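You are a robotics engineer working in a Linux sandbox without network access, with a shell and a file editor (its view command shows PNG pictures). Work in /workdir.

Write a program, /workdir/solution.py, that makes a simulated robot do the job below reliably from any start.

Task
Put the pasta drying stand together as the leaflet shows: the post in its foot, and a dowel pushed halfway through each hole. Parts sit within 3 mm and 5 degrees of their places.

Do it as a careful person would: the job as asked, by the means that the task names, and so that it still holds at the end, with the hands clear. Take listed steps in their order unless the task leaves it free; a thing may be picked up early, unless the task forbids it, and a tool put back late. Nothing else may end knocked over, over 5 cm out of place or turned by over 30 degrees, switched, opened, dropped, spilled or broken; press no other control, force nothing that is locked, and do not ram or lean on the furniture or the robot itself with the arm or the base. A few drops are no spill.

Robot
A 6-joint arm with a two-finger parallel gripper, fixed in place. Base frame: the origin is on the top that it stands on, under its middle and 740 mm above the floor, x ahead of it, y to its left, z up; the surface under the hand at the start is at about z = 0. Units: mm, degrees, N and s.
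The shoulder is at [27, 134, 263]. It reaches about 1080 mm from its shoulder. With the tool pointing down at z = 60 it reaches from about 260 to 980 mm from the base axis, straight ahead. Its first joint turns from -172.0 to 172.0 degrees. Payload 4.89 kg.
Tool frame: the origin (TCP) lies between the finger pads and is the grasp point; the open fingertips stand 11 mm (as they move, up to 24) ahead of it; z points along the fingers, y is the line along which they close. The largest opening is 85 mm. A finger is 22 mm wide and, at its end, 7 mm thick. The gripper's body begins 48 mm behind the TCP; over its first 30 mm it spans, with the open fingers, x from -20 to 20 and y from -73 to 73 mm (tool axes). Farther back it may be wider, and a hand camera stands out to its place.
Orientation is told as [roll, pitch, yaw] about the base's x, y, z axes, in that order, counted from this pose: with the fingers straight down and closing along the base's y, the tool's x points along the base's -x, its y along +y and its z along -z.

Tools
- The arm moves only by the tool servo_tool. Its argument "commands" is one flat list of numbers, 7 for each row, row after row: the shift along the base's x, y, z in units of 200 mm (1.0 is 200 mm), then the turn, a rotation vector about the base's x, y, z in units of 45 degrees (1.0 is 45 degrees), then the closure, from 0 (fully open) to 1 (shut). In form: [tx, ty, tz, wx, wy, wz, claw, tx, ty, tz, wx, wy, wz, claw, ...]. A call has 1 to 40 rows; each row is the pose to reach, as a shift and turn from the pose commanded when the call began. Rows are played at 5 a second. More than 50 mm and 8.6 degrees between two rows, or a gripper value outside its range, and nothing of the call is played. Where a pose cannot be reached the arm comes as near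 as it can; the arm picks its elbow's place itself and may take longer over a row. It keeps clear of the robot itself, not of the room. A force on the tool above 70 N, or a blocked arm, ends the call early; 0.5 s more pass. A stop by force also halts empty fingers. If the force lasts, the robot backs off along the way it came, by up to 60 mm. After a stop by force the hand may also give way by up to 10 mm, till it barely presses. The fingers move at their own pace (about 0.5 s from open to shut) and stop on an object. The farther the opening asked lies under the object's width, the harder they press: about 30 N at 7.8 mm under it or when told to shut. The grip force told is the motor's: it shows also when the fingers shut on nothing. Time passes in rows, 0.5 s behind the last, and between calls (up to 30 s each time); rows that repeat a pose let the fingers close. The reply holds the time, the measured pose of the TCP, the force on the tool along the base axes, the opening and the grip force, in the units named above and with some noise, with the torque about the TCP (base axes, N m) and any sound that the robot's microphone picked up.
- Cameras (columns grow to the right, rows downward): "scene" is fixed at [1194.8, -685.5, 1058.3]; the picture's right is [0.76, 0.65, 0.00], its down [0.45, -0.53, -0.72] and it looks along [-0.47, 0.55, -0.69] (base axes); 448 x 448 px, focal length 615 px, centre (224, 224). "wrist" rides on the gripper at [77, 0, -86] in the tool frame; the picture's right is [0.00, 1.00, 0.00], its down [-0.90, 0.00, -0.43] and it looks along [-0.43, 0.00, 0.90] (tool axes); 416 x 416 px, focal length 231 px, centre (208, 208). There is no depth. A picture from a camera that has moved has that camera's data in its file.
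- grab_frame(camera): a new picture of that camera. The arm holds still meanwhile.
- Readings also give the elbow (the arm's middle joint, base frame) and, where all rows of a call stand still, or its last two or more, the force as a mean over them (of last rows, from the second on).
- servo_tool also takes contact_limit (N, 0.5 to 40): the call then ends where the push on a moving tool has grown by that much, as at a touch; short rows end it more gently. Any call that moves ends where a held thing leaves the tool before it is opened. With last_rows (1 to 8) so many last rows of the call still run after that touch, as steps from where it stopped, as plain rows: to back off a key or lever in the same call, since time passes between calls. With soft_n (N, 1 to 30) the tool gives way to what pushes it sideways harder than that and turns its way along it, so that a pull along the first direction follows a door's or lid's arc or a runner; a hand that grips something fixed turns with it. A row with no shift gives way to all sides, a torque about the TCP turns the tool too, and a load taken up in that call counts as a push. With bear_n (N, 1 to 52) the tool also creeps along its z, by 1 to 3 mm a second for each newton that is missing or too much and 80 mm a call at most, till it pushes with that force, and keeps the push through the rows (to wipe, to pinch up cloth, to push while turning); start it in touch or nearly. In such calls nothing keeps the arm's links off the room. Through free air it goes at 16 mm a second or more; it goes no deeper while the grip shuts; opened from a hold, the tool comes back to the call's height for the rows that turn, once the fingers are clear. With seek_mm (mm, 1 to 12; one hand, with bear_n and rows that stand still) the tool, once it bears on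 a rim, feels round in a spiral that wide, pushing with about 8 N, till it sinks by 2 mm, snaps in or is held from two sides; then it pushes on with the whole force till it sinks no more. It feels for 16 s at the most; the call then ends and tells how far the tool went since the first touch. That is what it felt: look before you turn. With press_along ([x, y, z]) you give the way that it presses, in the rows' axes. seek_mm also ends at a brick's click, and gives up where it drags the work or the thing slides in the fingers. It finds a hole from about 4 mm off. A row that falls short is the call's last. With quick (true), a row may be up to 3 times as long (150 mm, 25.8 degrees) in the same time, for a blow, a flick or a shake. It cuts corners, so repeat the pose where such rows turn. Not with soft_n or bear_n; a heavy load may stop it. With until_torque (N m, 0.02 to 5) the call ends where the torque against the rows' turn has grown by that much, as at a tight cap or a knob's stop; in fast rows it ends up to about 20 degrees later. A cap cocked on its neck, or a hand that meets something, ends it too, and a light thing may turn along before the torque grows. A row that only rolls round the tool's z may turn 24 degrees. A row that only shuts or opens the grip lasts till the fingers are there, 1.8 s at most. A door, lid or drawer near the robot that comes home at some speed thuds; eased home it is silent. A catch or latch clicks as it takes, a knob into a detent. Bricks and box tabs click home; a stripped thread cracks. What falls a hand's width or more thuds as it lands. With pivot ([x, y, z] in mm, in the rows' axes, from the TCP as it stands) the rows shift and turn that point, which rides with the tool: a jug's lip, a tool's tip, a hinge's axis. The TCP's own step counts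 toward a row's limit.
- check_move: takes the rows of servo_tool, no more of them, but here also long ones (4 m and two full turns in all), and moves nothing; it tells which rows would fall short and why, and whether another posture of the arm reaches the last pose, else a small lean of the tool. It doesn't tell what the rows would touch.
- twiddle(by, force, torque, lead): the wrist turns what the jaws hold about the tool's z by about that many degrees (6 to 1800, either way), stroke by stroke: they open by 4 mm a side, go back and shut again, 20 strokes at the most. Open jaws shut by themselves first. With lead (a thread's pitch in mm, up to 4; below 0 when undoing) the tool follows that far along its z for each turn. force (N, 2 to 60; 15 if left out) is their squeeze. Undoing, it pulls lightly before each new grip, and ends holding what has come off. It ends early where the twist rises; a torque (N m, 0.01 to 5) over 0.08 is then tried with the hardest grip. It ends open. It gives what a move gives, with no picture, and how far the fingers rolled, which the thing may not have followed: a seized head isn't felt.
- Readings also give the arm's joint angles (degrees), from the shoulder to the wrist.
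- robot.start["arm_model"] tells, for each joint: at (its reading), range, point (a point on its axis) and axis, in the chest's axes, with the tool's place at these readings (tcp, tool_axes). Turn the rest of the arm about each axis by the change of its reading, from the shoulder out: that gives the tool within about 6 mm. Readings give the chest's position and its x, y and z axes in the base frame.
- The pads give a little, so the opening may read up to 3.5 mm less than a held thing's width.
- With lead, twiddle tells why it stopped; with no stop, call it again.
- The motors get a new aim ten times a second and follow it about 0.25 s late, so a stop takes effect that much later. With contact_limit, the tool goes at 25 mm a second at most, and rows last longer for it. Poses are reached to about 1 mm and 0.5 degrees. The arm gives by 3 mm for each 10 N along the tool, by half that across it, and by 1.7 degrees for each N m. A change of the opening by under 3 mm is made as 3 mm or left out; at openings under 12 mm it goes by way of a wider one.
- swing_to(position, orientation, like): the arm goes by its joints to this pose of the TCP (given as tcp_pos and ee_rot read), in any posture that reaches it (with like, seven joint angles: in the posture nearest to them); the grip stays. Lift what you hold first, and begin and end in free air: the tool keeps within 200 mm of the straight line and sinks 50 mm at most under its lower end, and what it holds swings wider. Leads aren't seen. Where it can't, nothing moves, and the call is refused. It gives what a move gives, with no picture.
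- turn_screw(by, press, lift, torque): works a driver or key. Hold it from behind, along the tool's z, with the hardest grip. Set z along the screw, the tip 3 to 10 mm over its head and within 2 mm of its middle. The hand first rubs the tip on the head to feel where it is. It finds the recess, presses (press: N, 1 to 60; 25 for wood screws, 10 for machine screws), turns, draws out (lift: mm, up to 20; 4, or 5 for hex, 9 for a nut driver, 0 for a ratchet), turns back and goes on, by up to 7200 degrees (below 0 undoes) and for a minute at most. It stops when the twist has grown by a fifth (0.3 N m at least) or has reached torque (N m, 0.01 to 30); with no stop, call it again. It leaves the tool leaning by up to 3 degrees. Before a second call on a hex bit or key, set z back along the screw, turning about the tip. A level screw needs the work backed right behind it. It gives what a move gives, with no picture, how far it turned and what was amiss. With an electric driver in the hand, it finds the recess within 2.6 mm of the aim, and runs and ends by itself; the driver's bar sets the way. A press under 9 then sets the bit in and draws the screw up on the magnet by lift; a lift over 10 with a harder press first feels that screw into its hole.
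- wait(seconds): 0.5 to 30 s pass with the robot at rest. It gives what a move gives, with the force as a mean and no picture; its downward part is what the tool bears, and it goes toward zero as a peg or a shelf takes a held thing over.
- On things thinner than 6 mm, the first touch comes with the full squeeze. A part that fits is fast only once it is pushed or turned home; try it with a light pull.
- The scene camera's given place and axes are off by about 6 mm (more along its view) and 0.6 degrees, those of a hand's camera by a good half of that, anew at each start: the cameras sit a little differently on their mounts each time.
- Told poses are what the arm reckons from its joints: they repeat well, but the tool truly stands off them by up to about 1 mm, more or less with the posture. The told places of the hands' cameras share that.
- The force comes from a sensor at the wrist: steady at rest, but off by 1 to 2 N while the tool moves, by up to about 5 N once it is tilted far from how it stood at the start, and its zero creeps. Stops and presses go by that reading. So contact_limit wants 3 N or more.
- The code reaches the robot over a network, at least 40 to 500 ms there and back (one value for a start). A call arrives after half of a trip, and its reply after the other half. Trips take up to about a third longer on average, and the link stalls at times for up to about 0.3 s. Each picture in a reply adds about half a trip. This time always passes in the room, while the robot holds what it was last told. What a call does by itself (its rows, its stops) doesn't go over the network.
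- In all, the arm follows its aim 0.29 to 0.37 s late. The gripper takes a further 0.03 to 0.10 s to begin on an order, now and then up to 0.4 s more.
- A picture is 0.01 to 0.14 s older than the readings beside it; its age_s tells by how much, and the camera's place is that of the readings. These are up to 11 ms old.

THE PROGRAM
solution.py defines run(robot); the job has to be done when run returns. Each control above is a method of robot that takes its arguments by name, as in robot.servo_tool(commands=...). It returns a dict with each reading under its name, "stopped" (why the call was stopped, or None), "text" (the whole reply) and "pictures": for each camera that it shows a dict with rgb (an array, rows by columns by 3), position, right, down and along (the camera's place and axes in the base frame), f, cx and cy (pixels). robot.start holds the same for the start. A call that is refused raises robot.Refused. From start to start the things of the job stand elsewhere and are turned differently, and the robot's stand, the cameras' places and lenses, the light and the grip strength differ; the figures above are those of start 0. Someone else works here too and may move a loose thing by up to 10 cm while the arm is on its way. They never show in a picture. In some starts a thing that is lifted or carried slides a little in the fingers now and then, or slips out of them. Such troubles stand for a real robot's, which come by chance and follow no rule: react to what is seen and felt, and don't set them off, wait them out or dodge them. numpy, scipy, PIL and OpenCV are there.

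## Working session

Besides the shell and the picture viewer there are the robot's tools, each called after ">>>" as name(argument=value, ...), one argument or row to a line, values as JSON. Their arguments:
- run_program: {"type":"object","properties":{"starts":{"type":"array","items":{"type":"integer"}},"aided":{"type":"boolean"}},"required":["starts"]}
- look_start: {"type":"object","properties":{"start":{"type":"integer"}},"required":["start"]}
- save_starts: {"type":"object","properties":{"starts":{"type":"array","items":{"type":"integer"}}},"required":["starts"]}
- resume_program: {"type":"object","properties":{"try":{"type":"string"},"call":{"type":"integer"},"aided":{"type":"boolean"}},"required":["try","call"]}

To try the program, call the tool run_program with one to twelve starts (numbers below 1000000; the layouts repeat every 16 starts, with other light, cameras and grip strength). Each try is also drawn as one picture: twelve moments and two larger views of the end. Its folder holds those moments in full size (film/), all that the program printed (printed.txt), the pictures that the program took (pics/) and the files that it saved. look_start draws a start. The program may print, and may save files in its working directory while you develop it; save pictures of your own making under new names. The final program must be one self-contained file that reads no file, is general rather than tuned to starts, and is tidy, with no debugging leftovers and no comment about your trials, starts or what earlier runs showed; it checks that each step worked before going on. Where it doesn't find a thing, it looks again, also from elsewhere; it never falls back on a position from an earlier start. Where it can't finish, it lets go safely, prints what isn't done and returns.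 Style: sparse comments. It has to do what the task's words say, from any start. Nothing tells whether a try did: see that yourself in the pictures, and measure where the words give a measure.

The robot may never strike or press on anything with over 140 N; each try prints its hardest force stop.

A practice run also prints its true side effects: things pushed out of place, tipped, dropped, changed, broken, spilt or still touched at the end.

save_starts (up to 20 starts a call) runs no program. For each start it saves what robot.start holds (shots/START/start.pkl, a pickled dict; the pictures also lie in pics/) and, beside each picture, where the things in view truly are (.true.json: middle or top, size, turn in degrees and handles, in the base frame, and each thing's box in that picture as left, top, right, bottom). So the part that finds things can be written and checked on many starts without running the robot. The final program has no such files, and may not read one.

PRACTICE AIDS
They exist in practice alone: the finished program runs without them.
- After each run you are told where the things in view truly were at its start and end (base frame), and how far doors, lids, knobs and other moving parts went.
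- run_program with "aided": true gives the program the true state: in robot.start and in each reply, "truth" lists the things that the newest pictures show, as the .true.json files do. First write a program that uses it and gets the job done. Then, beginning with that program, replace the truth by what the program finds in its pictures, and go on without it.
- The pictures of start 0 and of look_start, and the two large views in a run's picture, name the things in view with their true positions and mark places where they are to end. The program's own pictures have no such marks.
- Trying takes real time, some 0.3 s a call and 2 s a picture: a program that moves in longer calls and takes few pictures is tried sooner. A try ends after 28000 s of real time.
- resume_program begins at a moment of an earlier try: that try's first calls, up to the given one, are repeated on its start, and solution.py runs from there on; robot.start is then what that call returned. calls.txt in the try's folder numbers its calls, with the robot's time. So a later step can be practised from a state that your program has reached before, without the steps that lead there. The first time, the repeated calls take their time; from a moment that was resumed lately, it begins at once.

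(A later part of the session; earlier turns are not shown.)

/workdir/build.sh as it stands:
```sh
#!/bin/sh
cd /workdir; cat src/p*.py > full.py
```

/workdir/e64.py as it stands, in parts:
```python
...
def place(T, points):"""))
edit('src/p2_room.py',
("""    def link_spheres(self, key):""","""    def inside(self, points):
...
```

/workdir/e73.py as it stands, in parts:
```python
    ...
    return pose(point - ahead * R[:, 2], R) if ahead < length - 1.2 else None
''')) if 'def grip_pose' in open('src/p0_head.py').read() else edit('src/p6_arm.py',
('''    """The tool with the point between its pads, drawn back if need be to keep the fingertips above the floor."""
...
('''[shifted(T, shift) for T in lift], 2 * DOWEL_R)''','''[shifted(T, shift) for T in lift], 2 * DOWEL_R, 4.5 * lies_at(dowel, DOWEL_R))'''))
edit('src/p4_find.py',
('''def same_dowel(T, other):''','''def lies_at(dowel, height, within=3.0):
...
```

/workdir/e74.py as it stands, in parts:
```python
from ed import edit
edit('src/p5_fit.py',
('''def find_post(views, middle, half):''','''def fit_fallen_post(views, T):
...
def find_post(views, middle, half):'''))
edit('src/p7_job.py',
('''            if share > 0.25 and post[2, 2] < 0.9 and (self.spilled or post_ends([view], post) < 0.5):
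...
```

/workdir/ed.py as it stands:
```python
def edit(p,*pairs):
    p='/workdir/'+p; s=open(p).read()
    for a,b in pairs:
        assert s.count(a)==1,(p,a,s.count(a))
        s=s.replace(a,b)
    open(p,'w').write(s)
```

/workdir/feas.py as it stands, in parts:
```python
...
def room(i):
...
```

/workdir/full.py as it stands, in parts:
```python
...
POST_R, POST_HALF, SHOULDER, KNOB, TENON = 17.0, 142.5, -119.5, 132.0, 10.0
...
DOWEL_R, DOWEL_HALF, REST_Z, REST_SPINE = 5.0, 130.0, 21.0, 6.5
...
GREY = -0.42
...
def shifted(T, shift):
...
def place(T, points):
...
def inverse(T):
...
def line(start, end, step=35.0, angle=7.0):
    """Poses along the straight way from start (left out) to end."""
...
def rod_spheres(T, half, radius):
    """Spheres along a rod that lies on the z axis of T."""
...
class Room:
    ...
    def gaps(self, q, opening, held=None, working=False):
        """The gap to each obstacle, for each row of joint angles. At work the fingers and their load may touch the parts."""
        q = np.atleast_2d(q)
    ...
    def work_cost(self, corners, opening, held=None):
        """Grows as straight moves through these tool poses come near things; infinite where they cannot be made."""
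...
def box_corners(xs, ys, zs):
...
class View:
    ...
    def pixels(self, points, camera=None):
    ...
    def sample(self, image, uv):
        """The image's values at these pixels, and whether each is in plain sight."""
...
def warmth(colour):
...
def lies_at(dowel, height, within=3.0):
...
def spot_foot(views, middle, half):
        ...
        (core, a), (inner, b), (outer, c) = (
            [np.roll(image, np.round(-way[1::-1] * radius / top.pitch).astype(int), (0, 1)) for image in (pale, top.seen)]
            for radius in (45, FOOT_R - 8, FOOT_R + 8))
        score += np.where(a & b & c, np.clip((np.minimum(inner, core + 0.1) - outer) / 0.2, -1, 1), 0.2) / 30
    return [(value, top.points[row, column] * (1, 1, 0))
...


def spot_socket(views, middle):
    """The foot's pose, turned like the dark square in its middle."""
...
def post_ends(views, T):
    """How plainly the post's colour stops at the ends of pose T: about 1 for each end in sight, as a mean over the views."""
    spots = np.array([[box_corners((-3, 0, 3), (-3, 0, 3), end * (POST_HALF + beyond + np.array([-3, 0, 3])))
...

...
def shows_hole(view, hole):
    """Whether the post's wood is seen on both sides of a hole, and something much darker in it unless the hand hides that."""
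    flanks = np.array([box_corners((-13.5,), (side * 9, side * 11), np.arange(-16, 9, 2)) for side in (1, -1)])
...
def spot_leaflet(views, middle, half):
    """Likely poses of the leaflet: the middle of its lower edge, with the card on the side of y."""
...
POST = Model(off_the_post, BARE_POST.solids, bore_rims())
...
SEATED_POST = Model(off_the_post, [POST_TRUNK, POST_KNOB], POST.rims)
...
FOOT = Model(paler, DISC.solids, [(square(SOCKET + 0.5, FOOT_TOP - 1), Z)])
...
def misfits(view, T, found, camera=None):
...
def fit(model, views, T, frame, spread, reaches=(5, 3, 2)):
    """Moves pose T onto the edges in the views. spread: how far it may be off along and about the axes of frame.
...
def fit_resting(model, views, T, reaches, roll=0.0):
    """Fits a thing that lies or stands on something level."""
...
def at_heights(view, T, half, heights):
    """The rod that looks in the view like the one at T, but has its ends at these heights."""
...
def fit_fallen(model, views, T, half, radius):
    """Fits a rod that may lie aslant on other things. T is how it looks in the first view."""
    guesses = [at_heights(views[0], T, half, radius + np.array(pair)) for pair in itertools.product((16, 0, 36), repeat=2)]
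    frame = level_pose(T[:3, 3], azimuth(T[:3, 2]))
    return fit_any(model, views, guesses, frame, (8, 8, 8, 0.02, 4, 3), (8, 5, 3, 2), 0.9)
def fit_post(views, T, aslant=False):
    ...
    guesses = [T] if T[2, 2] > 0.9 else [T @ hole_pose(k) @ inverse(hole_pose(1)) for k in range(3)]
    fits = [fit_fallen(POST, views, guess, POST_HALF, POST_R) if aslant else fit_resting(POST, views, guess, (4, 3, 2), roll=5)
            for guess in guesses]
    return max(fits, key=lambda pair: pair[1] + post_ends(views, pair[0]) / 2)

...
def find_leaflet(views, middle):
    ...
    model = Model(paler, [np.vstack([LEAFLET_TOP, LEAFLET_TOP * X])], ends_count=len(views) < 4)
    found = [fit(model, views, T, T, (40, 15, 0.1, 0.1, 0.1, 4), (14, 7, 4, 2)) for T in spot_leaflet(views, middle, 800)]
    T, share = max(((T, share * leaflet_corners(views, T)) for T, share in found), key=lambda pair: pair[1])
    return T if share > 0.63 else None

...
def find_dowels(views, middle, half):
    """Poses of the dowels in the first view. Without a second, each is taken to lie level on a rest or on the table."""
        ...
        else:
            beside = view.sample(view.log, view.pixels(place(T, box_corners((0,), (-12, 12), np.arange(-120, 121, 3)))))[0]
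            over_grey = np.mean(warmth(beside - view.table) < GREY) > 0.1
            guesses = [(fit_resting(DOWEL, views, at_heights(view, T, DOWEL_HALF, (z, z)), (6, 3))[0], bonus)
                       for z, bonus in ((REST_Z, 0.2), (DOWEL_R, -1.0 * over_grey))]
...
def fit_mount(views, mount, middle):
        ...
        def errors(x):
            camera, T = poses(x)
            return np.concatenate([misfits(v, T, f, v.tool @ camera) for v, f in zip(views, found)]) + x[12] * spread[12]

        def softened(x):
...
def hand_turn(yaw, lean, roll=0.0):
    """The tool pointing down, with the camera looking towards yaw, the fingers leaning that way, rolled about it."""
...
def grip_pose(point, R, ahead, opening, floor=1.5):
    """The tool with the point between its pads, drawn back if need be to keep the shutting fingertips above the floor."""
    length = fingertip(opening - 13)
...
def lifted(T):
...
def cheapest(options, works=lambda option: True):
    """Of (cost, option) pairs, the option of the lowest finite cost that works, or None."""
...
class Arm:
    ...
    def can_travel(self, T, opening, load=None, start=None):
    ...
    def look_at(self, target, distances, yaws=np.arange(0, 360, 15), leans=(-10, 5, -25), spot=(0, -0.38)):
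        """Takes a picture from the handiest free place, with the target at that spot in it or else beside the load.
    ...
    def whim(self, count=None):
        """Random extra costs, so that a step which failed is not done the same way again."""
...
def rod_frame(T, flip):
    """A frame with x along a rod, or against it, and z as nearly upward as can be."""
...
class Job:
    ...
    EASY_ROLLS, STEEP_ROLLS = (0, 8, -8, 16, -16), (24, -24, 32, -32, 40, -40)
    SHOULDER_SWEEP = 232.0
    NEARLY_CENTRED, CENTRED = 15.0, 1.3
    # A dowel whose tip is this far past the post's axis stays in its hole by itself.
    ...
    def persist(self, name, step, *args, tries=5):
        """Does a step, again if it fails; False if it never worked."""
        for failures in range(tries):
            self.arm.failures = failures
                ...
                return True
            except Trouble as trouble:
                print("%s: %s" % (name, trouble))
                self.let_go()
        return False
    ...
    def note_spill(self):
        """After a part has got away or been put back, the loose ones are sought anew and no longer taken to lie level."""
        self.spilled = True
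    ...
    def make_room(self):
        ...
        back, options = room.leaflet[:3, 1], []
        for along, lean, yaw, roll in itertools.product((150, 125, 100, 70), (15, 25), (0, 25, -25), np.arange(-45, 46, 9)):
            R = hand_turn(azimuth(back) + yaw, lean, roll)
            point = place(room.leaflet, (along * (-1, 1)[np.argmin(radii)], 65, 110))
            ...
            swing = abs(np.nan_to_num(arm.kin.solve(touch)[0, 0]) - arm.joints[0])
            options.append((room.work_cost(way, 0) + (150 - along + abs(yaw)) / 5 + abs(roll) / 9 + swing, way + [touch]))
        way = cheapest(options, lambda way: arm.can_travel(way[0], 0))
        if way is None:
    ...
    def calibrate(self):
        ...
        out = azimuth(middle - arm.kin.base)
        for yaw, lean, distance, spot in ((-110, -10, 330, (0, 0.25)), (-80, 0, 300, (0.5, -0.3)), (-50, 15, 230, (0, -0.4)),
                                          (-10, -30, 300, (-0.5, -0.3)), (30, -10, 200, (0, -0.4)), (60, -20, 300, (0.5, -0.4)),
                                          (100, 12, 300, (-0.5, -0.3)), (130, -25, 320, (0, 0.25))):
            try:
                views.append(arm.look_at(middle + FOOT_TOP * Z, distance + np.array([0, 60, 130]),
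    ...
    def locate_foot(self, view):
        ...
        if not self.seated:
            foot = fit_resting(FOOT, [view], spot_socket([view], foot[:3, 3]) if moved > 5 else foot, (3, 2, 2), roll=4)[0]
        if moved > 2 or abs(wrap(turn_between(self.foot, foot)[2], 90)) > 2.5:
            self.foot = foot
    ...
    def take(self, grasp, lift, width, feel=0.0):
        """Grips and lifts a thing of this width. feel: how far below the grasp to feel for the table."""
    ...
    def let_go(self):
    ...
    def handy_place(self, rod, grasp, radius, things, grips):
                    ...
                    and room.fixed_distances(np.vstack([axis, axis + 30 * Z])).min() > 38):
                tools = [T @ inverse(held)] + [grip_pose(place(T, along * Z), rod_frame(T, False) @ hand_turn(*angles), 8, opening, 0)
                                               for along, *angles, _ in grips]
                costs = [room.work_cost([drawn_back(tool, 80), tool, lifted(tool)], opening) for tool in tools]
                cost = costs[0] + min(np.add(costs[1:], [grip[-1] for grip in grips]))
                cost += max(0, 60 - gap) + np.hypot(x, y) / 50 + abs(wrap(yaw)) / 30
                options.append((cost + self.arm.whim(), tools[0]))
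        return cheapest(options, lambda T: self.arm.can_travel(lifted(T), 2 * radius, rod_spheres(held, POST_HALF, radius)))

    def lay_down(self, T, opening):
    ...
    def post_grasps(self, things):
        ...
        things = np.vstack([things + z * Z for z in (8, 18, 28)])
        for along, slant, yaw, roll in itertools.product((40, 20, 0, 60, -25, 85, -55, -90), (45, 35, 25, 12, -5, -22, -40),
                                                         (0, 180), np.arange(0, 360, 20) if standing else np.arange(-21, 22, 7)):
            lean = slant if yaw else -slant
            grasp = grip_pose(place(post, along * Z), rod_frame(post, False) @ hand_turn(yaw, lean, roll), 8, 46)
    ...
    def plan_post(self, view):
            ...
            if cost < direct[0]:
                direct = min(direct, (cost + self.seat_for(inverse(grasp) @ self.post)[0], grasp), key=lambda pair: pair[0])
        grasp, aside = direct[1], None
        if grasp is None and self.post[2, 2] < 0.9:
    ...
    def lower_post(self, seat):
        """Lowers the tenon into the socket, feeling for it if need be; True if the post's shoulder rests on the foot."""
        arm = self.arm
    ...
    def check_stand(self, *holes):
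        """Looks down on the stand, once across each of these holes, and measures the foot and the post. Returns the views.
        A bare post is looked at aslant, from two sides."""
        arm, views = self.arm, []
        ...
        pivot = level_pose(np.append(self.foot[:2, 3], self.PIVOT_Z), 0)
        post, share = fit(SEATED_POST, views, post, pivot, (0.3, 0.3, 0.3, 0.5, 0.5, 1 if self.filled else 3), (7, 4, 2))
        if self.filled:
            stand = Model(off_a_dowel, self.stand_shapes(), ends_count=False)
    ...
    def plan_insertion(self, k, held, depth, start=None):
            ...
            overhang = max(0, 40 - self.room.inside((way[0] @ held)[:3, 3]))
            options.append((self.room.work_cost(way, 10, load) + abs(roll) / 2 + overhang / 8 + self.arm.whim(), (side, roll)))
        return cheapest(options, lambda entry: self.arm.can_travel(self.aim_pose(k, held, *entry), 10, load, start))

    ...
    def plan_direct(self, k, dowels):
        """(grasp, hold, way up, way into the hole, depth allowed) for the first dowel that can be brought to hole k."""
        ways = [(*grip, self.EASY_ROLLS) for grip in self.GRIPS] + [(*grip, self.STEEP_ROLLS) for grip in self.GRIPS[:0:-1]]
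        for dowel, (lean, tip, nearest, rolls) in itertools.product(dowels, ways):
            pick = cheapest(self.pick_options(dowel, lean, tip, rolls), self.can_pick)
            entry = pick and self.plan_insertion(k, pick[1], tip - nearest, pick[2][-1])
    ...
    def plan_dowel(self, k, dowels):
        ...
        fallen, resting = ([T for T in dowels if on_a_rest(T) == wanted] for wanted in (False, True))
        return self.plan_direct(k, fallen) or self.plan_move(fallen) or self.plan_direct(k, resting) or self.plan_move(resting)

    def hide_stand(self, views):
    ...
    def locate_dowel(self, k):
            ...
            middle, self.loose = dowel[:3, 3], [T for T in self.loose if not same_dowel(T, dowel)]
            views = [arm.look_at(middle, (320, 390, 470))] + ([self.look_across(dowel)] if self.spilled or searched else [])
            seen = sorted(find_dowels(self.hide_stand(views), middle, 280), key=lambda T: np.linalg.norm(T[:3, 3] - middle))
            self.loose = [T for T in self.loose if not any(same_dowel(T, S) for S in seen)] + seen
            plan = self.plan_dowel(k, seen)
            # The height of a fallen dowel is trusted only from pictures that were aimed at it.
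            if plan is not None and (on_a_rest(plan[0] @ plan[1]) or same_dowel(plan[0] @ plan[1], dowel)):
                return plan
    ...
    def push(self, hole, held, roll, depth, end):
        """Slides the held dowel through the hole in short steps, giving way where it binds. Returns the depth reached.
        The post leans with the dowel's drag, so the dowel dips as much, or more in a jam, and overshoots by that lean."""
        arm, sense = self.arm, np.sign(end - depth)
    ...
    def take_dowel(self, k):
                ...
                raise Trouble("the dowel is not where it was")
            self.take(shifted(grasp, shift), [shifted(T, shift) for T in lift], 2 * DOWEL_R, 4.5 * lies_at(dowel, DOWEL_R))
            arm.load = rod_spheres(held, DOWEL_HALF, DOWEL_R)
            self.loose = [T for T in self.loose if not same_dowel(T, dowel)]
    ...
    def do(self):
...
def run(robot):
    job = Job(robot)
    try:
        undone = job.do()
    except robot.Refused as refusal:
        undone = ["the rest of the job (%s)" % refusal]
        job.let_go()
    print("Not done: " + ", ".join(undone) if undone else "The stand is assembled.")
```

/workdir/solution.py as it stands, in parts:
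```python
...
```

```bash
cd /workdir && rm -rf src_bak37 && cp -r src src_bak37 && cat > e75.py <<'E'
from ed import edit
edit('src/p2_room.py',
('''"""The gap to each obstacle, for each row of joint angles. At work the fingers and their load may touch the parts."""''',
 '''"""The gap to each obstacle for each row of joint angles. At work, the fingers and load may touch the parts."""'''))
edit('src/p4_find.py',
('''            [np.roll(image, np.round(-way[1::-1] * radius / top.pitch).astype(int), (0, 1)) for image in (pale, top.seen)]
''','''            [np.roll(image, np.round(-way[1::-1] * radius / top.pitch).astype(int), (0, 1))
             for image in (pale, top.seen)]
'''),
('''"""How plainly the post's colour stops at the ends of pose T: about 1 for each end in sight, as a mean over the views."""''',
 '''"""How plainly the post's colour stops at the ends of pose T: about 1 for each end in sight."""'''),
('''"""Whether the post's wood is seen on both sides of a hole, and something much darker in it unless the hand hides that."""''',
 '''"""Whether the post's wood is seen on both sides of a hole, and a darker inside unless the hand hides that."""'''))
edit('src/p5_fit.py',
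('''    guesses = [at_heights(views[0], T, half, radius + np.array(pair)) for pair in itertools.product((16, 0, 36), repeat=2)]
''','''    heights = radius + np.array(list(itertools.product((16, 0, 36), repeat=2)))
    guesses = [at_heights(views[0], T, half, pair) for pair in heights]
'''),
('''    fits = [fit_fallen(POST, views, guess, POST_HALF, POST_R) if aslant else fit_resting(POST, views, guess, (4, 3, 2), roll=5)
            for guess in guesses]
''','''    fits = [fit_fallen(POST, views, guess, POST_HALF, POST_R) if aslant
            else fit_resting(POST, views, guess, (4, 3, 2), roll=5) for guess in guesses]
'''),
('''    found = [fit(model, views, T, T, (40, 15, 0.1, 0.1, 0.1, 4), (14, 7, 4, 2)) for T in spot_leaflet(views, middle, 800)]
''','''    found = [fit(model, views, T, T, (40, 15, 0.1, 0.1, 0.1, 4), (14, 7, 4, 2))
             for T in spot_leaflet(views, middle, 800)]
'''),
('''            beside = view.sample(view.log, view.pixels(place(T, box_corners((0,), (-12, 12), np.arange(-120, 121, 3)))))[0]
            over_grey = np.mean(warmth(beside - view.table) < GREY) > 0.1
''','''            beside = place(T, box_corners((0,), (-12, 12), np.arange(-120, 121, 3)))
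            over_grey = np.mean(warmth(view.sample(view.log, view.pixels(beside))[0] - view.table) < GREY) > 0.1
'''),
('''            return np.concatenate([misfits(v, T, f, v.tool @ camera) for v, f in zip(views, found)]) + x[12] * spread[12]
''','''            misses = [misfits(view, T, f, view.tool @ camera) for view, f in zip(views, found)]
            return np.concatenate(misses) + x[12] * spread[12]
'''))
edit('src/p6_arm.py',
('''"""The tool with the point between its pads, drawn back if need be to keep the shutting fingertips above the floor."""''',
 '''"""The tool with the point between its pads, drawn back as needed to keep the shutting tips above the floor."""'''))
edit('src/p7_job.py',
('''"""After a part has got away or been put back, the loose ones are sought anew and no longer taken to lie level."""''',
 '''"""Once a part has got away or been put back, loose ones are sought anew and not taken to lie level."""'''),
('''        for along, lean, yaw, roll in itertools.product((150, 125, 100, 70), (15, 25), (0, 25, -25), np.arange(-45, 46, 9)):
''','''        for along, lean, yaw, roll in itertools.product((150, 125, 100, 70), (15, 25), (0, 25, -25), range(-45, 46, 9)):
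'''),
('''            options.append((room.work_cost(way, 0) + (150 - along + abs(yaw)) / 5 + abs(roll) / 9 + swing, way + [touch]))
''','''            cost = room.work_cost(way, 0) + (150 - along + abs(yaw)) / 5 + abs(roll) / 9 + swing
            options.append((cost, way + [touch]))
'''),
('''        for yaw, lean, distance, spot in ((-110, -10, 330, (0, 0.25)), (-80, 0, 300, (0.5, -0.3)), (-50, 15, 230, (0, -0.4)),
                                          (-10, -30, 300, (-0.5, -0.3)), (30, -10, 200, (0, -0.4)), (60, -20, 300, (0.5, -0.4)),
                                          (100, 12, 300, (-0.5, -0.3)), (130, -25, 320, (0, 0.25))):
''','''        for yaw, lean, distance, spot in self.FOOT_VIEWS:
'''),
('''    SHOULDER_SWEEP = 232.0
''','''    # Ways to look at the foot: the tool's yaw and lean, the distance, the foot's spot in the picture.
    FOOT_VIEWS = ((-110, -10, 330, (0, 0.25)), (-80, 0, 300, (0.5, -0.3)), (-50, 15, 230, (0, -0.4)),
                  (-10, -30, 300, (-0.5, -0.3)), (30, -10, 200, (0, -0.4)), (60, -20, 300, (0.5, -0.4)),
                  (100, 12, 300, (-0.5, -0.3)), (130, -25, 320, (0, 0.25)))
    SHOULDER_SWEEP = 232.0
'''),
('''            foot = fit_resting(FOOT, [view], spot_socket([view], foot[:3, 3]) if moved > 5 else foot, (3, 2, 2), roll=4)[0]
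''','''            guess = spot_socket([view], foot[:3, 3]) if moved > 5 else foot
            foot = fit_resting(FOOT, [view], guess, (3, 2, 2), roll=4)[0]
'''),
('''                tools = [T @ inverse(held)] + [grip_pose(place(T, along * Z), rod_frame(T, False) @ hand_turn(*angles), 8, opening, 0)
                                               for along, *angles, _ in grips]
''','''                tools = [T @ inverse(held)]
                tools += [grip_pose(place(T, along * Z), rod_frame(T, False) @ hand_turn(*angles), 8, opening, 0)
                          for along, *angles, _ in grips]
'''),
('''        return cheapest(options, lambda T: self.arm.can_travel(lifted(T), 2 * radius, rod_spheres(held, POST_HALF, radius)))
''','''        load = rod_spheres(held, POST_HALF, radius)
        return cheapest(options, lambda T: self.arm.can_travel(lifted(T), 2 * radius, load))
'''),
('''        for along, slant, yaw, roll in itertools.product((40, 20, 0, 60, -25, 85, -55, -90), (45, 35, 25, 12, -5, -22, -40),
                                                         (0, 180), np.arange(0, 360, 20) if standing else np.arange(-21, 22, 7)):
''','''        places, slants = (40, 20, 0, 60, -25, 85, -55, -90), (45, 35, 25, 12, -5, -22, -40)
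        rolls = range(0, 360, 20) if standing else range(-21, 22, 7)
        for along, slant, yaw, roll in itertools.product(places, slants, (0, 180), rolls):
'''),
('''                direct = min(direct, (cost + self.seat_for(inverse(grasp) @ self.post)[0], grasp), key=lambda pair: pair[0])
''','''                cost += self.seat_for(inverse(grasp) @ self.post)[0]
                direct = min(direct, (cost, grasp), key=lambda pair: pair[0])
'''),
('''"""Lowers the tenon into the socket, feeling for it if need be; True if the post's shoulder rests on the foot."""''',
 '''"""Lowers the tenon into the socket, feeling for it if need be; True if the shoulder rests on the foot."""'''),
('''"""Looks down on the stand, once across each of these holes, and measures the foot and the post. Returns the views.
        A bare post is looked at aslant, from two sides."""''',
 '''"""Looks down on the stand, once across each of these holes, and measures the foot and the post.
        A bare post is looked at aslant, from two sides. Returns the views."""'''),
('''        post, share = fit(SEATED_POST, views, post, pivot, (0.3, 0.3, 0.3, 0.5, 0.5, 1 if self.filled else 3), (7, 4, 2))
''','''        spread = (0.3, 0.3, 0.3, 0.5, 0.5, 1 if self.filled else 3)
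        post, share = fit(SEATED_POST, views, post, pivot, spread, (7, 4, 2))
'''),
('''            options.append((self.room.work_cost(way, 10, load) + abs(roll) / 2 + overhang / 8 + self.arm.whim(), (side, roll)))
''','''            cost = self.room.work_cost(way, 10, load) + abs(roll) / 2 + overhang / 8 + self.arm.whim()
            options.append((cost, (side, roll)))
'''),
('''        ways = [(*grip, self.EASY_ROLLS) for grip in self.GRIPS] + [(*grip, self.STEEP_ROLLS) for grip in self.GRIPS[:0:-1]]
''','''        ways = [(*grip, self.EASY_ROLLS) for grip in self.GRIPS]
        ways += [(*grip, self.STEEP_ROLLS) for grip in self.GRIPS[:0:-1]]
'''),
('''        return self.plan_direct(k, fallen) or self.plan_move(fallen) or self.plan_direct(k, resting) or self.plan_move(resting)
''','''        return (self.plan_direct(k, fallen) or self.plan_move(fallen)
                or self.plan_direct(k, resting) or self.plan_move(resting))
'''),
('''            views = [arm.look_at(middle, (320, 390, 470))] + ([self.look_across(dowel)] if self.spilled or searched else [])
            seen = sorted(find_dowels(self.hide_stand(views), middle, 280), key=lambda T: np.linalg.norm(T[:3, 3] - middle))
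''','''            views = [arm.look_at(middle, (320, 390, 470))]
            if self.spilled or searched:
                views.append(self.look_across(dowel))
            seen = find_dowels(self.hide_stand(views), middle, 280)
            seen.sort(key=lambda T: np.linalg.norm(T[:3, 3] - middle))
'''),
('''        The post leans with the dowel's drag, so the dowel dips as much, or more in a jam, and overshoots by that lean."""''',
 '''        The post leans with the drag, so the dowel dips as much, or more in a jam, and overshoots by that lean."""'''),
('''            self.take(shifted(grasp, shift), [shifted(T, shift) for T in lift], 2 * DOWEL_R, 4.5 * lies_at(dowel, DOWEL_R))
''','''            feel = 4.5 if lies_at(dowel, DOWEL_R) else 0.0
            self.take(shifted(grasp, shift), [shifted(T, shift) for T in lift], 2 * DOWEL_R, feel)
'''))
E
PYTHONPATH=. python e75.py; ./build.sh; awk 'length>120 {print FILENAME": "FNR": "$0}' src/p*.py; timeout 500 python sim2.py 3 10; grep -n -i -E 'start|trial|run ' full.py | grep -E '#|"""'
```

```text
L 3 (0, 0)/130 (0, 0)/130 (0, 0)/130 (0, 0)/130 (0, 0)/130 (180, 24)/130 carry rows 226 edge<30 0.00 end 0 stand 0.00 fixed 0.00 z 197 9s
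L 10 (180, 0)/130 (180, 0)/130 (180, -12)/130 (180, 0)/130 (0, 0)/130 (0, 0)/130 carry rows 265 edge<30 0.00 end 0 stand 0.00 fixed 0.00 z 189 9s
95:    """Poses along the straight way from start (left out) to end."""
```

```bash
cd /workdir && cat > e76.py <<'E'
from ed import edit
edit('src/p7_job.py',
('''        """Does a step, again if it fails; False if it never worked."""
''','''        """Does a step, again if it fails or a fit breaks down; False if it never worked."""
'''),
('''            except Trouble as trouble:
                print("%s: %s" % (name, trouble))
''','''            except (Trouble, ValueError, self.arm.robot.Refused) as trouble:
                print("%s: %s" % (name, trouble))
'''),
('''    job = Job(robot)
    try:
        undone = job.do()
    except robot.Refused as refusal:
        undone = ["the rest of the job (%s)" % refusal]
        job.let_go()
''','''    try:
        undone = Job(robot).do()
    except robot.Refused as refusal:
        undone = ["the rest of the job, as the robot takes no orders (%s)" % refusal]
'''))
E
PYTHONPATH=. python e76.py; ./build.sh; cp full.py solution.py; python -c "import solution"; tail -32 solution.py; ls runs/037_start156 runs/037_start156/film
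```

```text
            off = {k: offset for k, offset in self.filled.items() if abs(offset) > self.CENTRED}
            if not off:
                return
            # A tight dowel takes the post along at first, so what a nudge fell short is added to the next.
            for k in off.keys() & nudged.keys():
                self.give[k] = np.clip(self.give[k] + nudged[k] * off[k], 0, 9)
            nudged = {k: np.sign(offset) for k, offset in off.items() if self.centre_dowel(k)}
        raise Trouble("the stand does not stay true")

    def do(self):
        """Returns what is not done."""
        if not self.persist("looking round", self.survey, tries=3):
            return ["everything"]
        if not self.persist("post", self.seat_post, tries=7):
            return ["the post", "all dowels"]
        empty = range(len(HOLES))
        for _ in range(2):
            for k in empty:
                self.persist("dowel %d" % (k + 1), self.fill_hole, k)
            true = self.persist("last check", self.finish, tries=3)
            empty = [k for k in range(len(HOLES)) if k not in self.filled]
            if not empty:
                break
        return ["dowel %d" % (k + 1) for k in empty] + ([] if true else ["the last check"])


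def run(robot):
    try:
        undone = Job(robot).do()
    except robot.Refused as refusal:
        undone = ["the rest of the job, as the robot takes no orders (%s)" % refusal]
    print("Not done: " + ", ".join(undone) if undone else "The stand is assembled.")
runs/037_start156:
calls.txt
film
film.png
log.pkl
out.txt
pics
printed.txt
solution.py

runs/037_start156/film:
00_0s.png
01_40s.png
02_94s.png
03_144s.png
04_222s.png
05_331s.png
06_530s.png
07_728s.png
08_904s.png
09_1059s.png
10_1307s.png
11_1470s.png
```

>>> run_program(
  starts=[160,161,162,163,164,165,166,167],
)

```text
start 160: the program ran to its end; ended at 732 s after 340 calls; force stops 0; side effects: none; picture: runs/038_start160/film.png
truly, at the start (base frame, mm): round foot middle [587.0, 197.0, 14.0], turned 179.0 degrees; drilled post middle [648.0, -54.0, 17.0], turned 46.0 degrees; dowel middle [344.0, 51.0, 21.0], turned 20.0 degrees; dowel middle [327.0, 95.0, 21.0], turned 20.0 degrees; dowel middle [312.0, 137.0, 21.0], turned 20.0 degrees; dowel middle [851.0, -8.0, 21.0], turned 1.0 degrees; dowel middle [850.0, 39.0, 21.0], turned 1.0 degrees; dowel middle [850.0, 84.0, 21.0], turned 1.0 degrees; dowel rest middle [327.0, 94.0, 11.0], turned 20.0 degrees
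truly, at the end (base frame, mm): round foot middle [587.0, 197.0, 14.0], turned -176.0 degrees; drilled post middle [586.0, 198.0, 148.0], turned -176.0 degrees; dowel middle [587.0, 198.0, 200.0], turned -86.0 degrees; dowel middle [587.0, 197.0, 176.0], turned -116.0 degrees; dowel middle [587.0, 197.0, 128.0], turned -177.0 degrees; dowel middle [586.0, 198.0, 248.0], turned 153.0 degrees; dowel middle [587.0, 198.0, 224.0], turned 124.0 degrees; dowel middle [586.0, 197.0, 152.0], turned -146.0 degrees
The stand is assembled.

start 161: the program ran to its end; ended at 796 s after 327 calls; force stops 0; side effects: none; picture: runs/038_start161/film.png
truly, at the start (base frame, mm): round foot middle [393.0, -391.0, 14.0], turned -126.0 degrees; drilled post middle [525.0, -237.0, 143.0], turned 35.0 degrees; dowel middle [712.0, -489.0, 21.0], turned 136.0 degrees; dowel middle [680.0, -524.0, 21.0], turned 136.0 degrees; dowel middle [649.0, -556.0, 21.0], turned 136.0 degrees; dowel middle [430.0, -54.0, 21.0], turned 114.0 degrees; dowel middle [387.0, -73.0, 21.0], turned 114.0 degrees; dowel middle [346.0, -91.0, 21.0], turned 114.0 degrees; leaflet middle [309.0, -639.0, 133.0], turned 138.0 degrees; post block middle [251.0, -258.0, 13.0], turned 135.0 degrees
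truly, at the end (base frame, mm): round foot middle [392.0, -391.0, 14.0], turned -126.0 degrees; drilled post middle [392.0, -391.0, 148.0], turned -36.0 degrees; dowel middle [392.0, -391.0, 176.0], turned 24.0 degrees; dowel middle [392.0, -391.0, 152.0], turned 174.0 degrees; dowel middle [391.0, -390.0, 128.0], turned 145.0 degrees; dowel middle [392.0, -391.0, 248.0], turned 114.0 degrees; dowel middle [392.0, -391.0, 224.0], turned -96.0 degrees; dowel middle [391.0, -391.0, 200.0], turned -126.0 degrees
The stand is assembled.

start 162: the program ran to its end; ended at 724 s after 377 calls; force stops 0; side effects: none; picture: runs/038_start162/film.png
truly, at the start (base frame, mm): round foot middle [112.0, -574.0, 14.0], turned 78.0 degrees; drilled post middle [-103.0, -414.0, 17.0], turned 5.0 degrees; dowel middle [262.0, -832.0, 21.0], turned 102.0 degrees; dowel middle [216.0, -841.0, 21.0], turned 102.0 degrees; dowel middle [172.0, -850.0, 21.0], turned 102.0 degrees; dowel middle [230.0, -307.0, 21.0], turned 102.0 degrees; dowel middle [183.0, -317.0, 21.0], turned 102.0 degrees; dowel middle [140.0, -326.0, 21.0], turned 102.0 degrees
truly, at the end (base frame, mm): round foot middle [95.0, -578.0, 14.0], turned 78.0 degrees; drilled post middle [94.0, -578.0, 148.0], turned -102.0 degrees; dowel middle [95.0, -578.0, 128.0], turned 78.0 degrees; dowel middle [94.0, -578.0, 176.0], turned 138.0 degrees; dowel middle [95.0, -578.0, 224.0], turned 18.0 degrees; dowel middle [95.0, -578.0, 248.0], turned -132.0 degrees; dowel middle [95.0, -578.0, 200.0], turned 167.0 degrees; dowel middle [95.0, -579.0, 152.0], turned 108.0 degrees
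The stand is assembled.

start 163: the program ran to its end; ended at 650 s after 301 calls; force stops 0; side effects: none; picture: runs/038_start163/film.png
truly, at the start (base frame, mm): round foot middle [540.0, -581.0, 14.0], turned -136.0 degrees; drilled post middle [440.0, -31.0, 17.0], turned -127.0 degrees; dowel middle [678.0, -324.0, 21.0], turned 166.0 degrees; dowel middle [666.0, -370.0, 21.0], turned 166.0 degrees; dowel middle [655.0, -413.0, 21.0], turned 166.0 degrees; dowel middle [358.0, -99.0, 21.0], turned 135.0 degrees; dowel middle [325.0, -133.0, 21.0], turned 135.0 degrees; dowel middle [293.0, -164.0, 21.0], turned 135.0 degrees; leaflet middle [371.0, -712.0, 133.0], turned 138.0 degrees; post block middle [251.0, -258.0, 13.0], turned 135.0 degrees
truly, at the end (base frame, mm): round foot middle [541.0, -584.0, 14.0], turned -137.0 degrees; drilled post middle [541.0, -584.0, 148.0], turned -47.0 degrees; dowel middle [541.0, -583.0, 224.0], turned -107.0 degrees; dowel middle [539.0, -585.0, 176.0], turned -167.0 degrees; dowel middle [540.0, -584.0, 128.0], turned 133.0 degrees; dowel middle [541.0, -585.0, 152.0], turned -15.0 degrees; dowel middle [541.0, -585.0, 200.0], turned -137.0 degrees; dowel middle [541.0, -585.0, 248.0], turned -77.0 degrees; leaflet middle [371.0, -712.0, 133.0], turned 138.0 degrees
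The stand is assembled.

start 164: the program ran to its end; ended at 1054 s after 463 calls; force stops 0; side effects: none; picture: runs/038_start164/film.png
truly, at the start (base frame, mm): round foot middle [125.0, -552.0, 14.0], turned -81.0 degrees; drilled post middle [19.0, -447.0, 17.0], turned 90.0 degrees; dowel middle [216.0, -851.0, 21.0], turned 74.0 degrees; dowel middle [171.0, -839.0, 21.0], turned 74.0 degrees; dowel middle [127.0, -827.0, 21.0], turned 74.0 degrees; dowel middle [266.0, -246.0, 21.0], turned 101.0 degrees; dowel middle [219.0, -255.0, 21.0], turned 101.0 degrees; dowel middle [176.0, -263.0, 21.0], turned 101.0 degrees; dowel rest middle [220.0, -255.0, 11.0], turned 101.0 degrees
truly, at the end (base frame, mm): round foot middle [120.0, -554.0, 14.0], turned -73.0 degrees; drilled post middle [120.0, -554.0, 148.0], turned -73.0 degrees; dowel middle [120.0, -554.0, 128.0], turned 106.0 degrees; dowel middle [118.0, -555.0, 200.0], turned -163.0 degrees; dowel middle [120.0, -554.0, 176.0], turned -13.0 degrees; dowel middle [120.0, -554.0, 224.0], turned -133.0 degrees; dowel middle [120.0, -554.0, 248.0], turned -104.0 degrees; dowel middle [121.0, -555.0, 152.0], turned 137.0 degrees
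dowel 3: the dowel has shifted in the fingers
dowel 4: the dowel has shifted in the fingers
The stand is assembled.

start 165: the program ran to its end; ended at 807 s after 348 calls; force stops 0; side effects: none; picture: runs/038_start165/film.png
truly, at the start (base frame, mm): round foot middle [196.0, -569.0, 14.0], turned -171.0 degrees; drilled post middle [242.0, -289.0, 17.0], turned 177.0 degrees; dowel middle [206.0, -833.0, 21.0], turned 97.0 degrees; dowel middle [159.0, -838.0, 21.0], turned 97.0 degrees; dowel middle [115.0, -844.0, 21.0], turned 97.0 degrees; dowel middle [189.0, -310.0, 21.0], turned 90.0 degrees; dowel middle [142.0, -310.0, 21.0], turned 90.0 degrees; dowel middle [97.0, -310.0, 21.0], turned 90.0 degrees; dowel rest middle [143.0, -310.0, 11.0], turned 90.0 degrees
truly, at the end (base frame, mm): round foot middle [195.0, -569.0, 14.0], turned -171.0 degrees; drilled post middle [196.0, -569.0, 148.0], turned 9.0 degrees; dowel middle [195.0, -570.0, 152.0], turned -141.0 degrees; dowel middle [196.0, -569.0, 200.0], turned 99.0 degrees; dowel middle [195.0, -569.0, 248.0], turned -21.0 degrees; dowel middle [196.0, -569.0, 224.0], turned 129.0 degrees; dowel middle [196.0, -568.0, 176.0], turned 69.0 degrees; dowel middle [195.0, -569.0, 128.0], turned -172.0 degrees
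The stand is assembled.

start 166: the program ran to its end; ended at 721 s after 342 calls; force stops 0; side effects: none; picture: runs/038_start166/film.png
truly, at the start (base frame, mm): round foot middle [223.0, -566.0, 14.0], turned 86.0 degrees; drilled post middle [-28.0, -589.0, 17.0], turned 79.0 degrees; dowel middle [254.0, -821.0, 21.0], turned 119.0 degrees; dowel middle [213.0, -844.0, 21.0], turned 119.0 degrees; dowel middle [174.0, -866.0, 21.0], turned 119.0 degrees; dowel middle [188.0, -291.0, 21.0], turned 100.0 degrees; dowel middle [142.0, -300.0, 21.0], turned 100.0 degrees; dowel middle [98.0, -308.0, 21.0], turned 100.0 degrees; post block middle [-5.0, -360.0, 13.0], turned 90.0 degrees; dowel rest middle [142.0, -300.0, 11.0], turned 100.0 degrees
truly, at the end (base frame, mm): round foot middle [222.0, -565.0, 14.0], turned 90.0 degrees; drilled post middle [222.0, -565.0, 148.0], turned 0.0 degrees; dowel middle [223.0, -565.0, 176.0], turned -120.0 degrees; dowel middle [223.0, -565.0, 224.0], turned -60.0 degrees; dowel middle [222.0, -565.0, 248.0], turned -30.0 degrees; dowel middle [223.0, -565.0, 200.0], turned -90.0 degrees; dowel middle [223.0, -566.0, 152.0], turned 30.0 degrees; dowel middle [222.0, -566.0, 128.0], turned 180.0 degrees
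The stand is assembled.

start 167: the program ran to its end; ended at 824 s after 346 calls; force stops 0; side effects: none; picture: runs/038_start167/film.png
truly, at the start (base frame, mm): round foot middle [555.0, 17.0, 14.0], turned -73.0 degrees; drilled post middle [448.0, -201.0, 17.0], turned 46.0 degrees; dowel middle [808.0, 247.0, 21.0], turned -163.0 degrees; dowel middle [822.0, 201.0, 21.0], turned -163.0 degrees; dowel middle [836.0, 159.0, 21.0], turned -163.0 degrees; dowel middle [354.0, 278.0, 21.0], turned 165.0 degrees; dowel middle [341.0, 232.0, 21.0], turned 165.0 degrees; dowel middle [330.0, 189.0, 21.0], turned 165.0 degrees; post block middle [360.0, -5.0, 13.0], turned 180.0 degrees; dowel rest middle [342.0, 233.0, 11.0], turned 165.0 degrees
truly, at the end (base frame, mm): round foot middle [555.0, 16.0, 14.0], turned -73.0 degrees; drilled post middle [555.0, 16.0, 148.0], turned -73.0 degrees; dowel middle [555.0, 16.0, 128.0], turned 107.0 degrees; dowel middle [556.0, 17.0, 152.0], turned -43.0 degrees; dowel middle [555.0, 17.0, 176.0], turned -13.0 degrees; dowel middle [556.0, 17.0, 248.0], turned -103.0 degrees; dowel middle [555.0, 17.0, 224.0], turned -133.0 degrees; dowel middle [555.0, 17.0, 200.0], turned 17.0 degrees
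The stand is assembled.
```

```bash
cd /workdir && cat > ends.py <<'E'
import sys,glob,cv2,numpy as np
ims=[]
for d in sorted(glob.glob('runs/%s_start*'%sys.argv[1])):
    f=sorted(glob.glob(d+'/film/*.png')); a,b=cv2.imread(f[0]),cv2.imread(f[-1])
    m=cv2.addWeighted(a,.5,b,.5,0); m=cv2.resize(m,(400,400),interpolation=cv2.INTER_AREA)
    cv2.putText(m,d[-3:],(5,18),0,.6,(0,255,0),2); ims.append(m)
while len(ims)%4: ims.append(ims[0]*0)
cv2.imwrite('view/a.png',np.vstack([np.hstack(ims[i:i+4]) for i in range(0,len(ims),4)]))
E
python ends.py 038; head -c 1500 runs/038_start162/calls.txt; ls runs/038_start162/pics | wc -l
```

```text
1 0.1 s grab_frame
2 2.6 s servo_tool
3 5.9 s servo_tool
4 6.0 s grab_frame
5 8.9 s servo_tool
6 9.0 s grab_frame
7 11.5 s servo_tool
8 16.8 s servo_tool
9 16.9 s grab_frame
10 20.7 s servo_tool
11 20.8 s grab_frame
12 24.9 s servo_tool
13 25.0 s grab_frame
14 25.1 s grab_frame
15 36.8 s servo_tool
16 36.9 s grab_frame
17 39.5 s servo_tool
18 39.5 s grab_frame
19 41.7 s servo_tool
20 41.8 s grab_frame
21 45.3 s servo_tool
22 45.4 s grab_frame
23 47.2 s servo_tool
24 47.2 s grab_frame
25 50.4 s servo_tool
26 50.5 s grab_frame
27 53.2 s servo_tool
28 53.3 s grab_frame
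29 55.7 s servo_tool
30 55.8 s grab_frame
31 60.1 s servo_tool
32 62.5 s servo_tool
33 62.6 s grab_frame
34 65.8 s servo_tool
35 69.7 s servo_tool
36 69.8 s grab_frame
37 71.4 s servo_tool
38 74.1 s servo_tool
39 75.8 s servo_tool
40 78.1 s servo_tool
41 81.3 s servo_tool
42 81.4 s grab_frame
43 89.2 s servo_tool
44 89.2 s grab_frame
45 90.6 s servo_tool
46 95.5 s servo_tool
47 97.0 s servo_tool
48 98.9 s servo_tool
49 100.6 s servo_tool
50 102.7 s servo_tool
51 102.8 s grab_frame
52 106.6 s servo_tool
53 106.7 s grab_frame
54 108.1 s servo_tool
55 112.9 s servo_tool
56 113.0 s grab_frame
57 115.5 s servo_tool
58 120.8 s servo_tool
59 122.7 s servo_tool
60 122.7 s grab_frame
61 124.1 s servo_tool
62 126.8 s servo_tool
63 128.3 s servo_tool
64 131.0 s servo_tool
65 136.8 s servo_tool
66 136.9 s grab_frame
67 138.9 s servo_tool
68 140.5 s servo_tool
69 141.8 s servo_tool
70 143.3 s servo_tool
71 145.0 s servo_tool
7120
```

View /workdir/view/a.png

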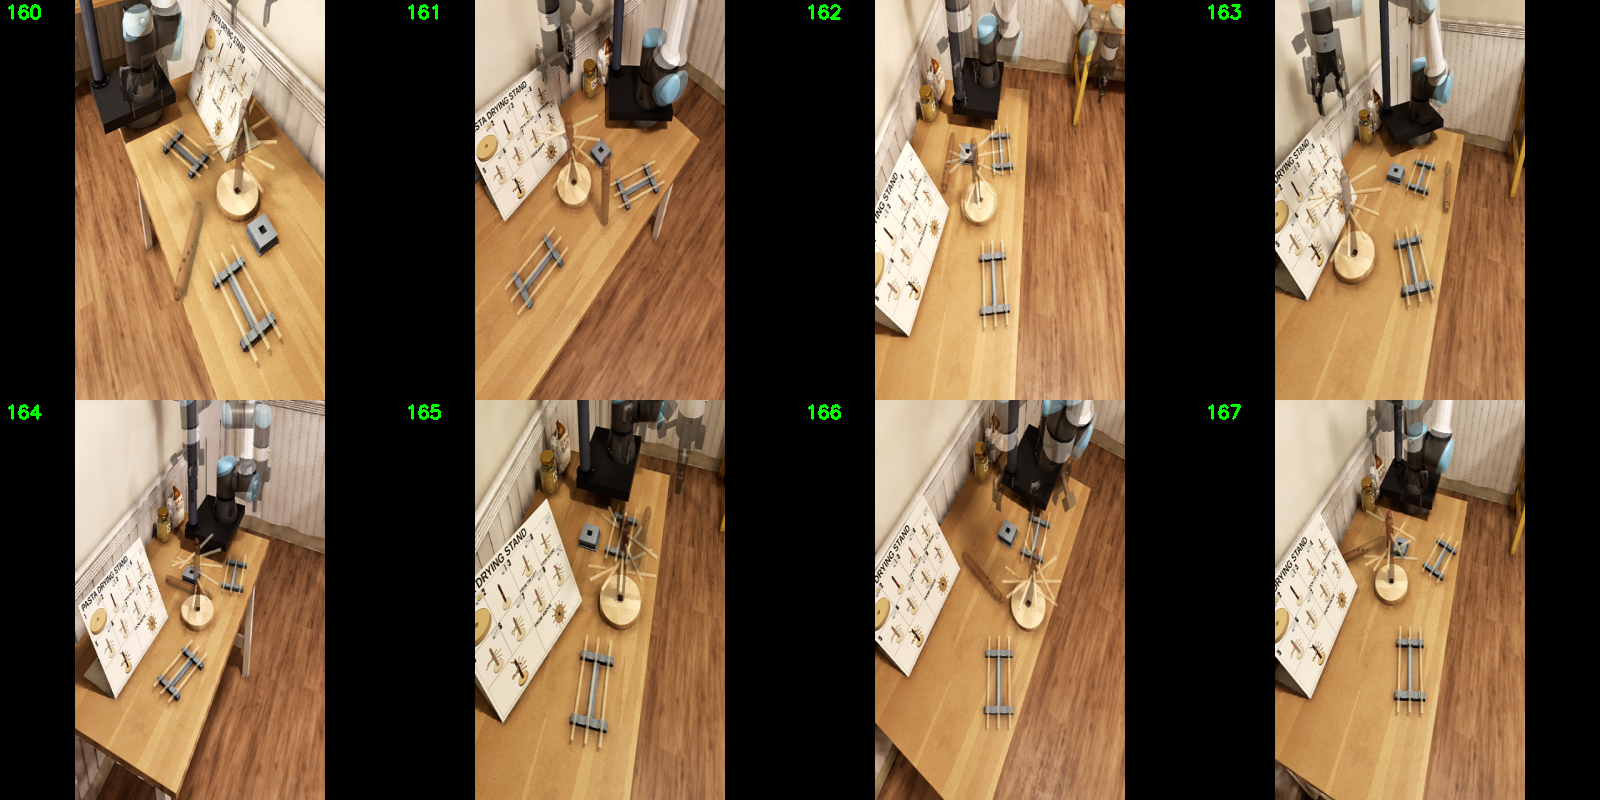

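View /workdir/runs/038_start162/film.png

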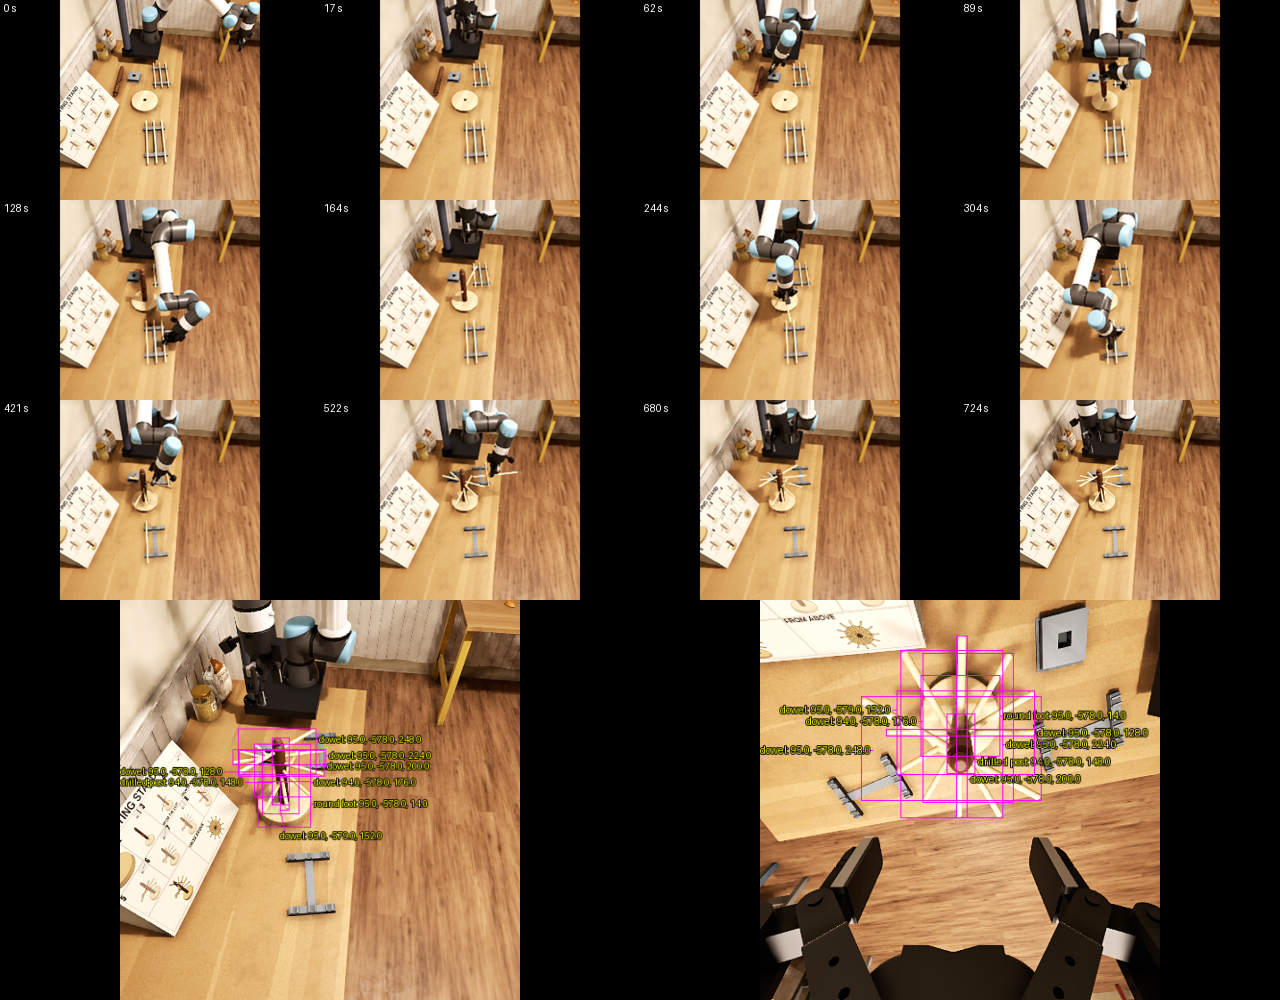

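```bash
cd /workdir && python - <<'E'
import glob,cv2,numpy as np
f=sorted(glob.glob('runs/038_start162/film/*.png')); ims=[]
for p in f:
    a=cv2.imread(p); h=a.shape[0]; c=a[int(h*.3):int(h*.62),int(h*.38):int(h*.7)]
    c=cv2.resize(c,(300,300),interpolation=cv2.INTER_CUBIC); cv2.putText(c,p.split('/')[-1],(5,18),0,.5,(0,255,0),2); cv2.line(c,(110,0),(110,300),(255,0,0),1); ims.append(c)
cv2.imwrite('view/a.png',np.vstack([np.hstack(ims[i:i+4]) for i in range(0,12,4)]))
E
awk '{printf "%s:%s%s ", $1,$2,($4=="grab_frame"?"G":"")}' runs/038_start162/calls.txt | fold -w 250 | tail -13
```

```text
61:124.1 62:126.8 63:128.3 64:131.0 65:136.8 66:136.9G 67:138.9 68:140.5 69:141.8 70:143.3 71:145.0 72:146.5 73:148.0 74:149.5 75:151.0 76:152.5 77:154.0 78:156.1 79:158.2 80:161.8 81:161.9G 82:163.8 83:166.7 84:170.0 85:171.5 86:173.2 87:175.1 88:17
6.9 89:178.3 90:180.1 91:181.7 92:183.2 93:184.7 94:186.2 95:187.7 96:189.2 97:191.1 98:192.8 99:196.2 100:196.3G 101:197.7 102:202.3 103:202.4G 104:204.9 105:211.0 106:212.7 107:212.7G 108:214.1 109:216.8 110:218.3 111:221.8 112:231.1 113:234.0 114:
234.0G 115:236.0 116:237.7 117:239.0 118:240.5 119:242.2 120:243.7 121:245.2 122:246.7 123:248.2 124:249.7 125:251.2 126:253.1 127:255.0 128:257.9 129:258.0G 130:259.8 131:262.7 132:265.8 133:267.3 134:269.1 135:270.9 136:272.4 137:274.1 138:275.6 13
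9:277.1 140:278.8 141:280.2 142:281.7 143:283.2 144:284.7 145:286.6 146:288.3 147:291.2 148:291.3G 149:292.7 150:295.6 151:295.7G 152:298.1 153:300.0 154:300.1G 155:301.5 156:304.2 157:305.7 158:308.4 159:312.4 160:312.5G 161:314.5 162:316.2 163:317.
5 164:319.0 165:320.4 166:322.2 167:323.9 168:325.6 169:327.0 170:328.5 171:330.0 172:331.9 173:333.6 174:336.5 175:336.6G 176:338.5 177:341.4 178:344.5 179:346.0 180:347.7 181:349.6 182:351.3 183:353.0 184:354.5 185:356.0 186:357.5 187:359.2 188:360
.7 189:362.2 190:363.7 191:365.8 192:367.5 193:370.4 194:370.6G 195:372.0 196:375.7 197:375.8G 198:378.5 199:384.8 200:386.1 201:386.1G 202:387.5 203:390.2 204:391.7 205:395.2 206:400.1 207:400.2G 208:402.1 209:403.9 210:405.1 211:406.8 212:408.3 213
:410.0 214:411.7 215:413.4 216:414.9 217:416.4 218:418.1 219:419.8 220:421.2 221:422.7 222:424.8 223:426.5 224:429.6 225:429.8G 226:431.7 227:434.6 228:437.7 229:439.2 230:440.9 231:442.6 232:444.1 233:445.8 234:447.3 235:448.6 236:450.3 237:451.8 23
8:453.7 239:455.4 240:458.3 241:458.4G 242:459.8 243:462.8 244:462.9G 245:465.3 246:470.0 247:472.1 248:472.1G 249:473.5 250:476.0 251:477.5 252:480.2 253:485.6 254:485.7G 255:487.7 256:489.4 257:490.7 258:492.4 259:493.9 260:495.6 261:498.7 262:500.
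0 263:504.6 264:504.7G 265:509.4 266:509.5G 267:511.5 268:513.2 269:514.5 270:516.0 271:517.5 272:519.2 273:522.3 274:523.6 275:527.8 276:527.9G 277:532.7 278:532.8G 279:534.8 280:536.5 281:537.8 282:539.6 283:541.3 284:543.0 285:544.5 286:546.0 287:
547.5 288:549.0 289:550.7 290:552.4 291:553.9 292:555.5 293:557.0 294:558.7 295:560.2 296:562.3 297:564.0 298:567.0 299:567.0G 300:569.0 301:572.1 302:575.2 303:576.7 304:578.4 305:580.3 306:581.8 307:583.3 308:585.0 309:586.6 310:588.1 311:589.9 312
:591.5 313:592.8 314:594.5 315:596.0 316:598.1 317:599.8 318:602.7 319:602.8G 320:604.3 321:609.6 322:609.7G 323:612.3 324:617.8 325:619.3 326:619.4G 327:620.7 328:623.2 329:624.9 330:627.6 331:636.7 332:637.8 333:637.9G 334:639.6 335:641.3 336:642.6
 337:644.3 338:645.8 339:647.3 340:649.0 341:650.7 342:652.2 343:653.7 344:655.1 345:656.9 346:658.5 347:660.2 348:661.7 349:663.4 350:664.9 351:666.8 352:668.5 353:671.6 354:671.7G 355:673.2 356:674.3 357:674.4G 358:680.1 359:682.2 360:682.3G 361:68
4.4 362:689.7 363:692.0 364:694.9 365:697.0 366:699.3 367:700.9 368:703.4 369:706.3 370:710.0 371:712.5 372:714.4 373:716.7 374:716.8G 375:722.5 376:724.2 377:724.3G 
```

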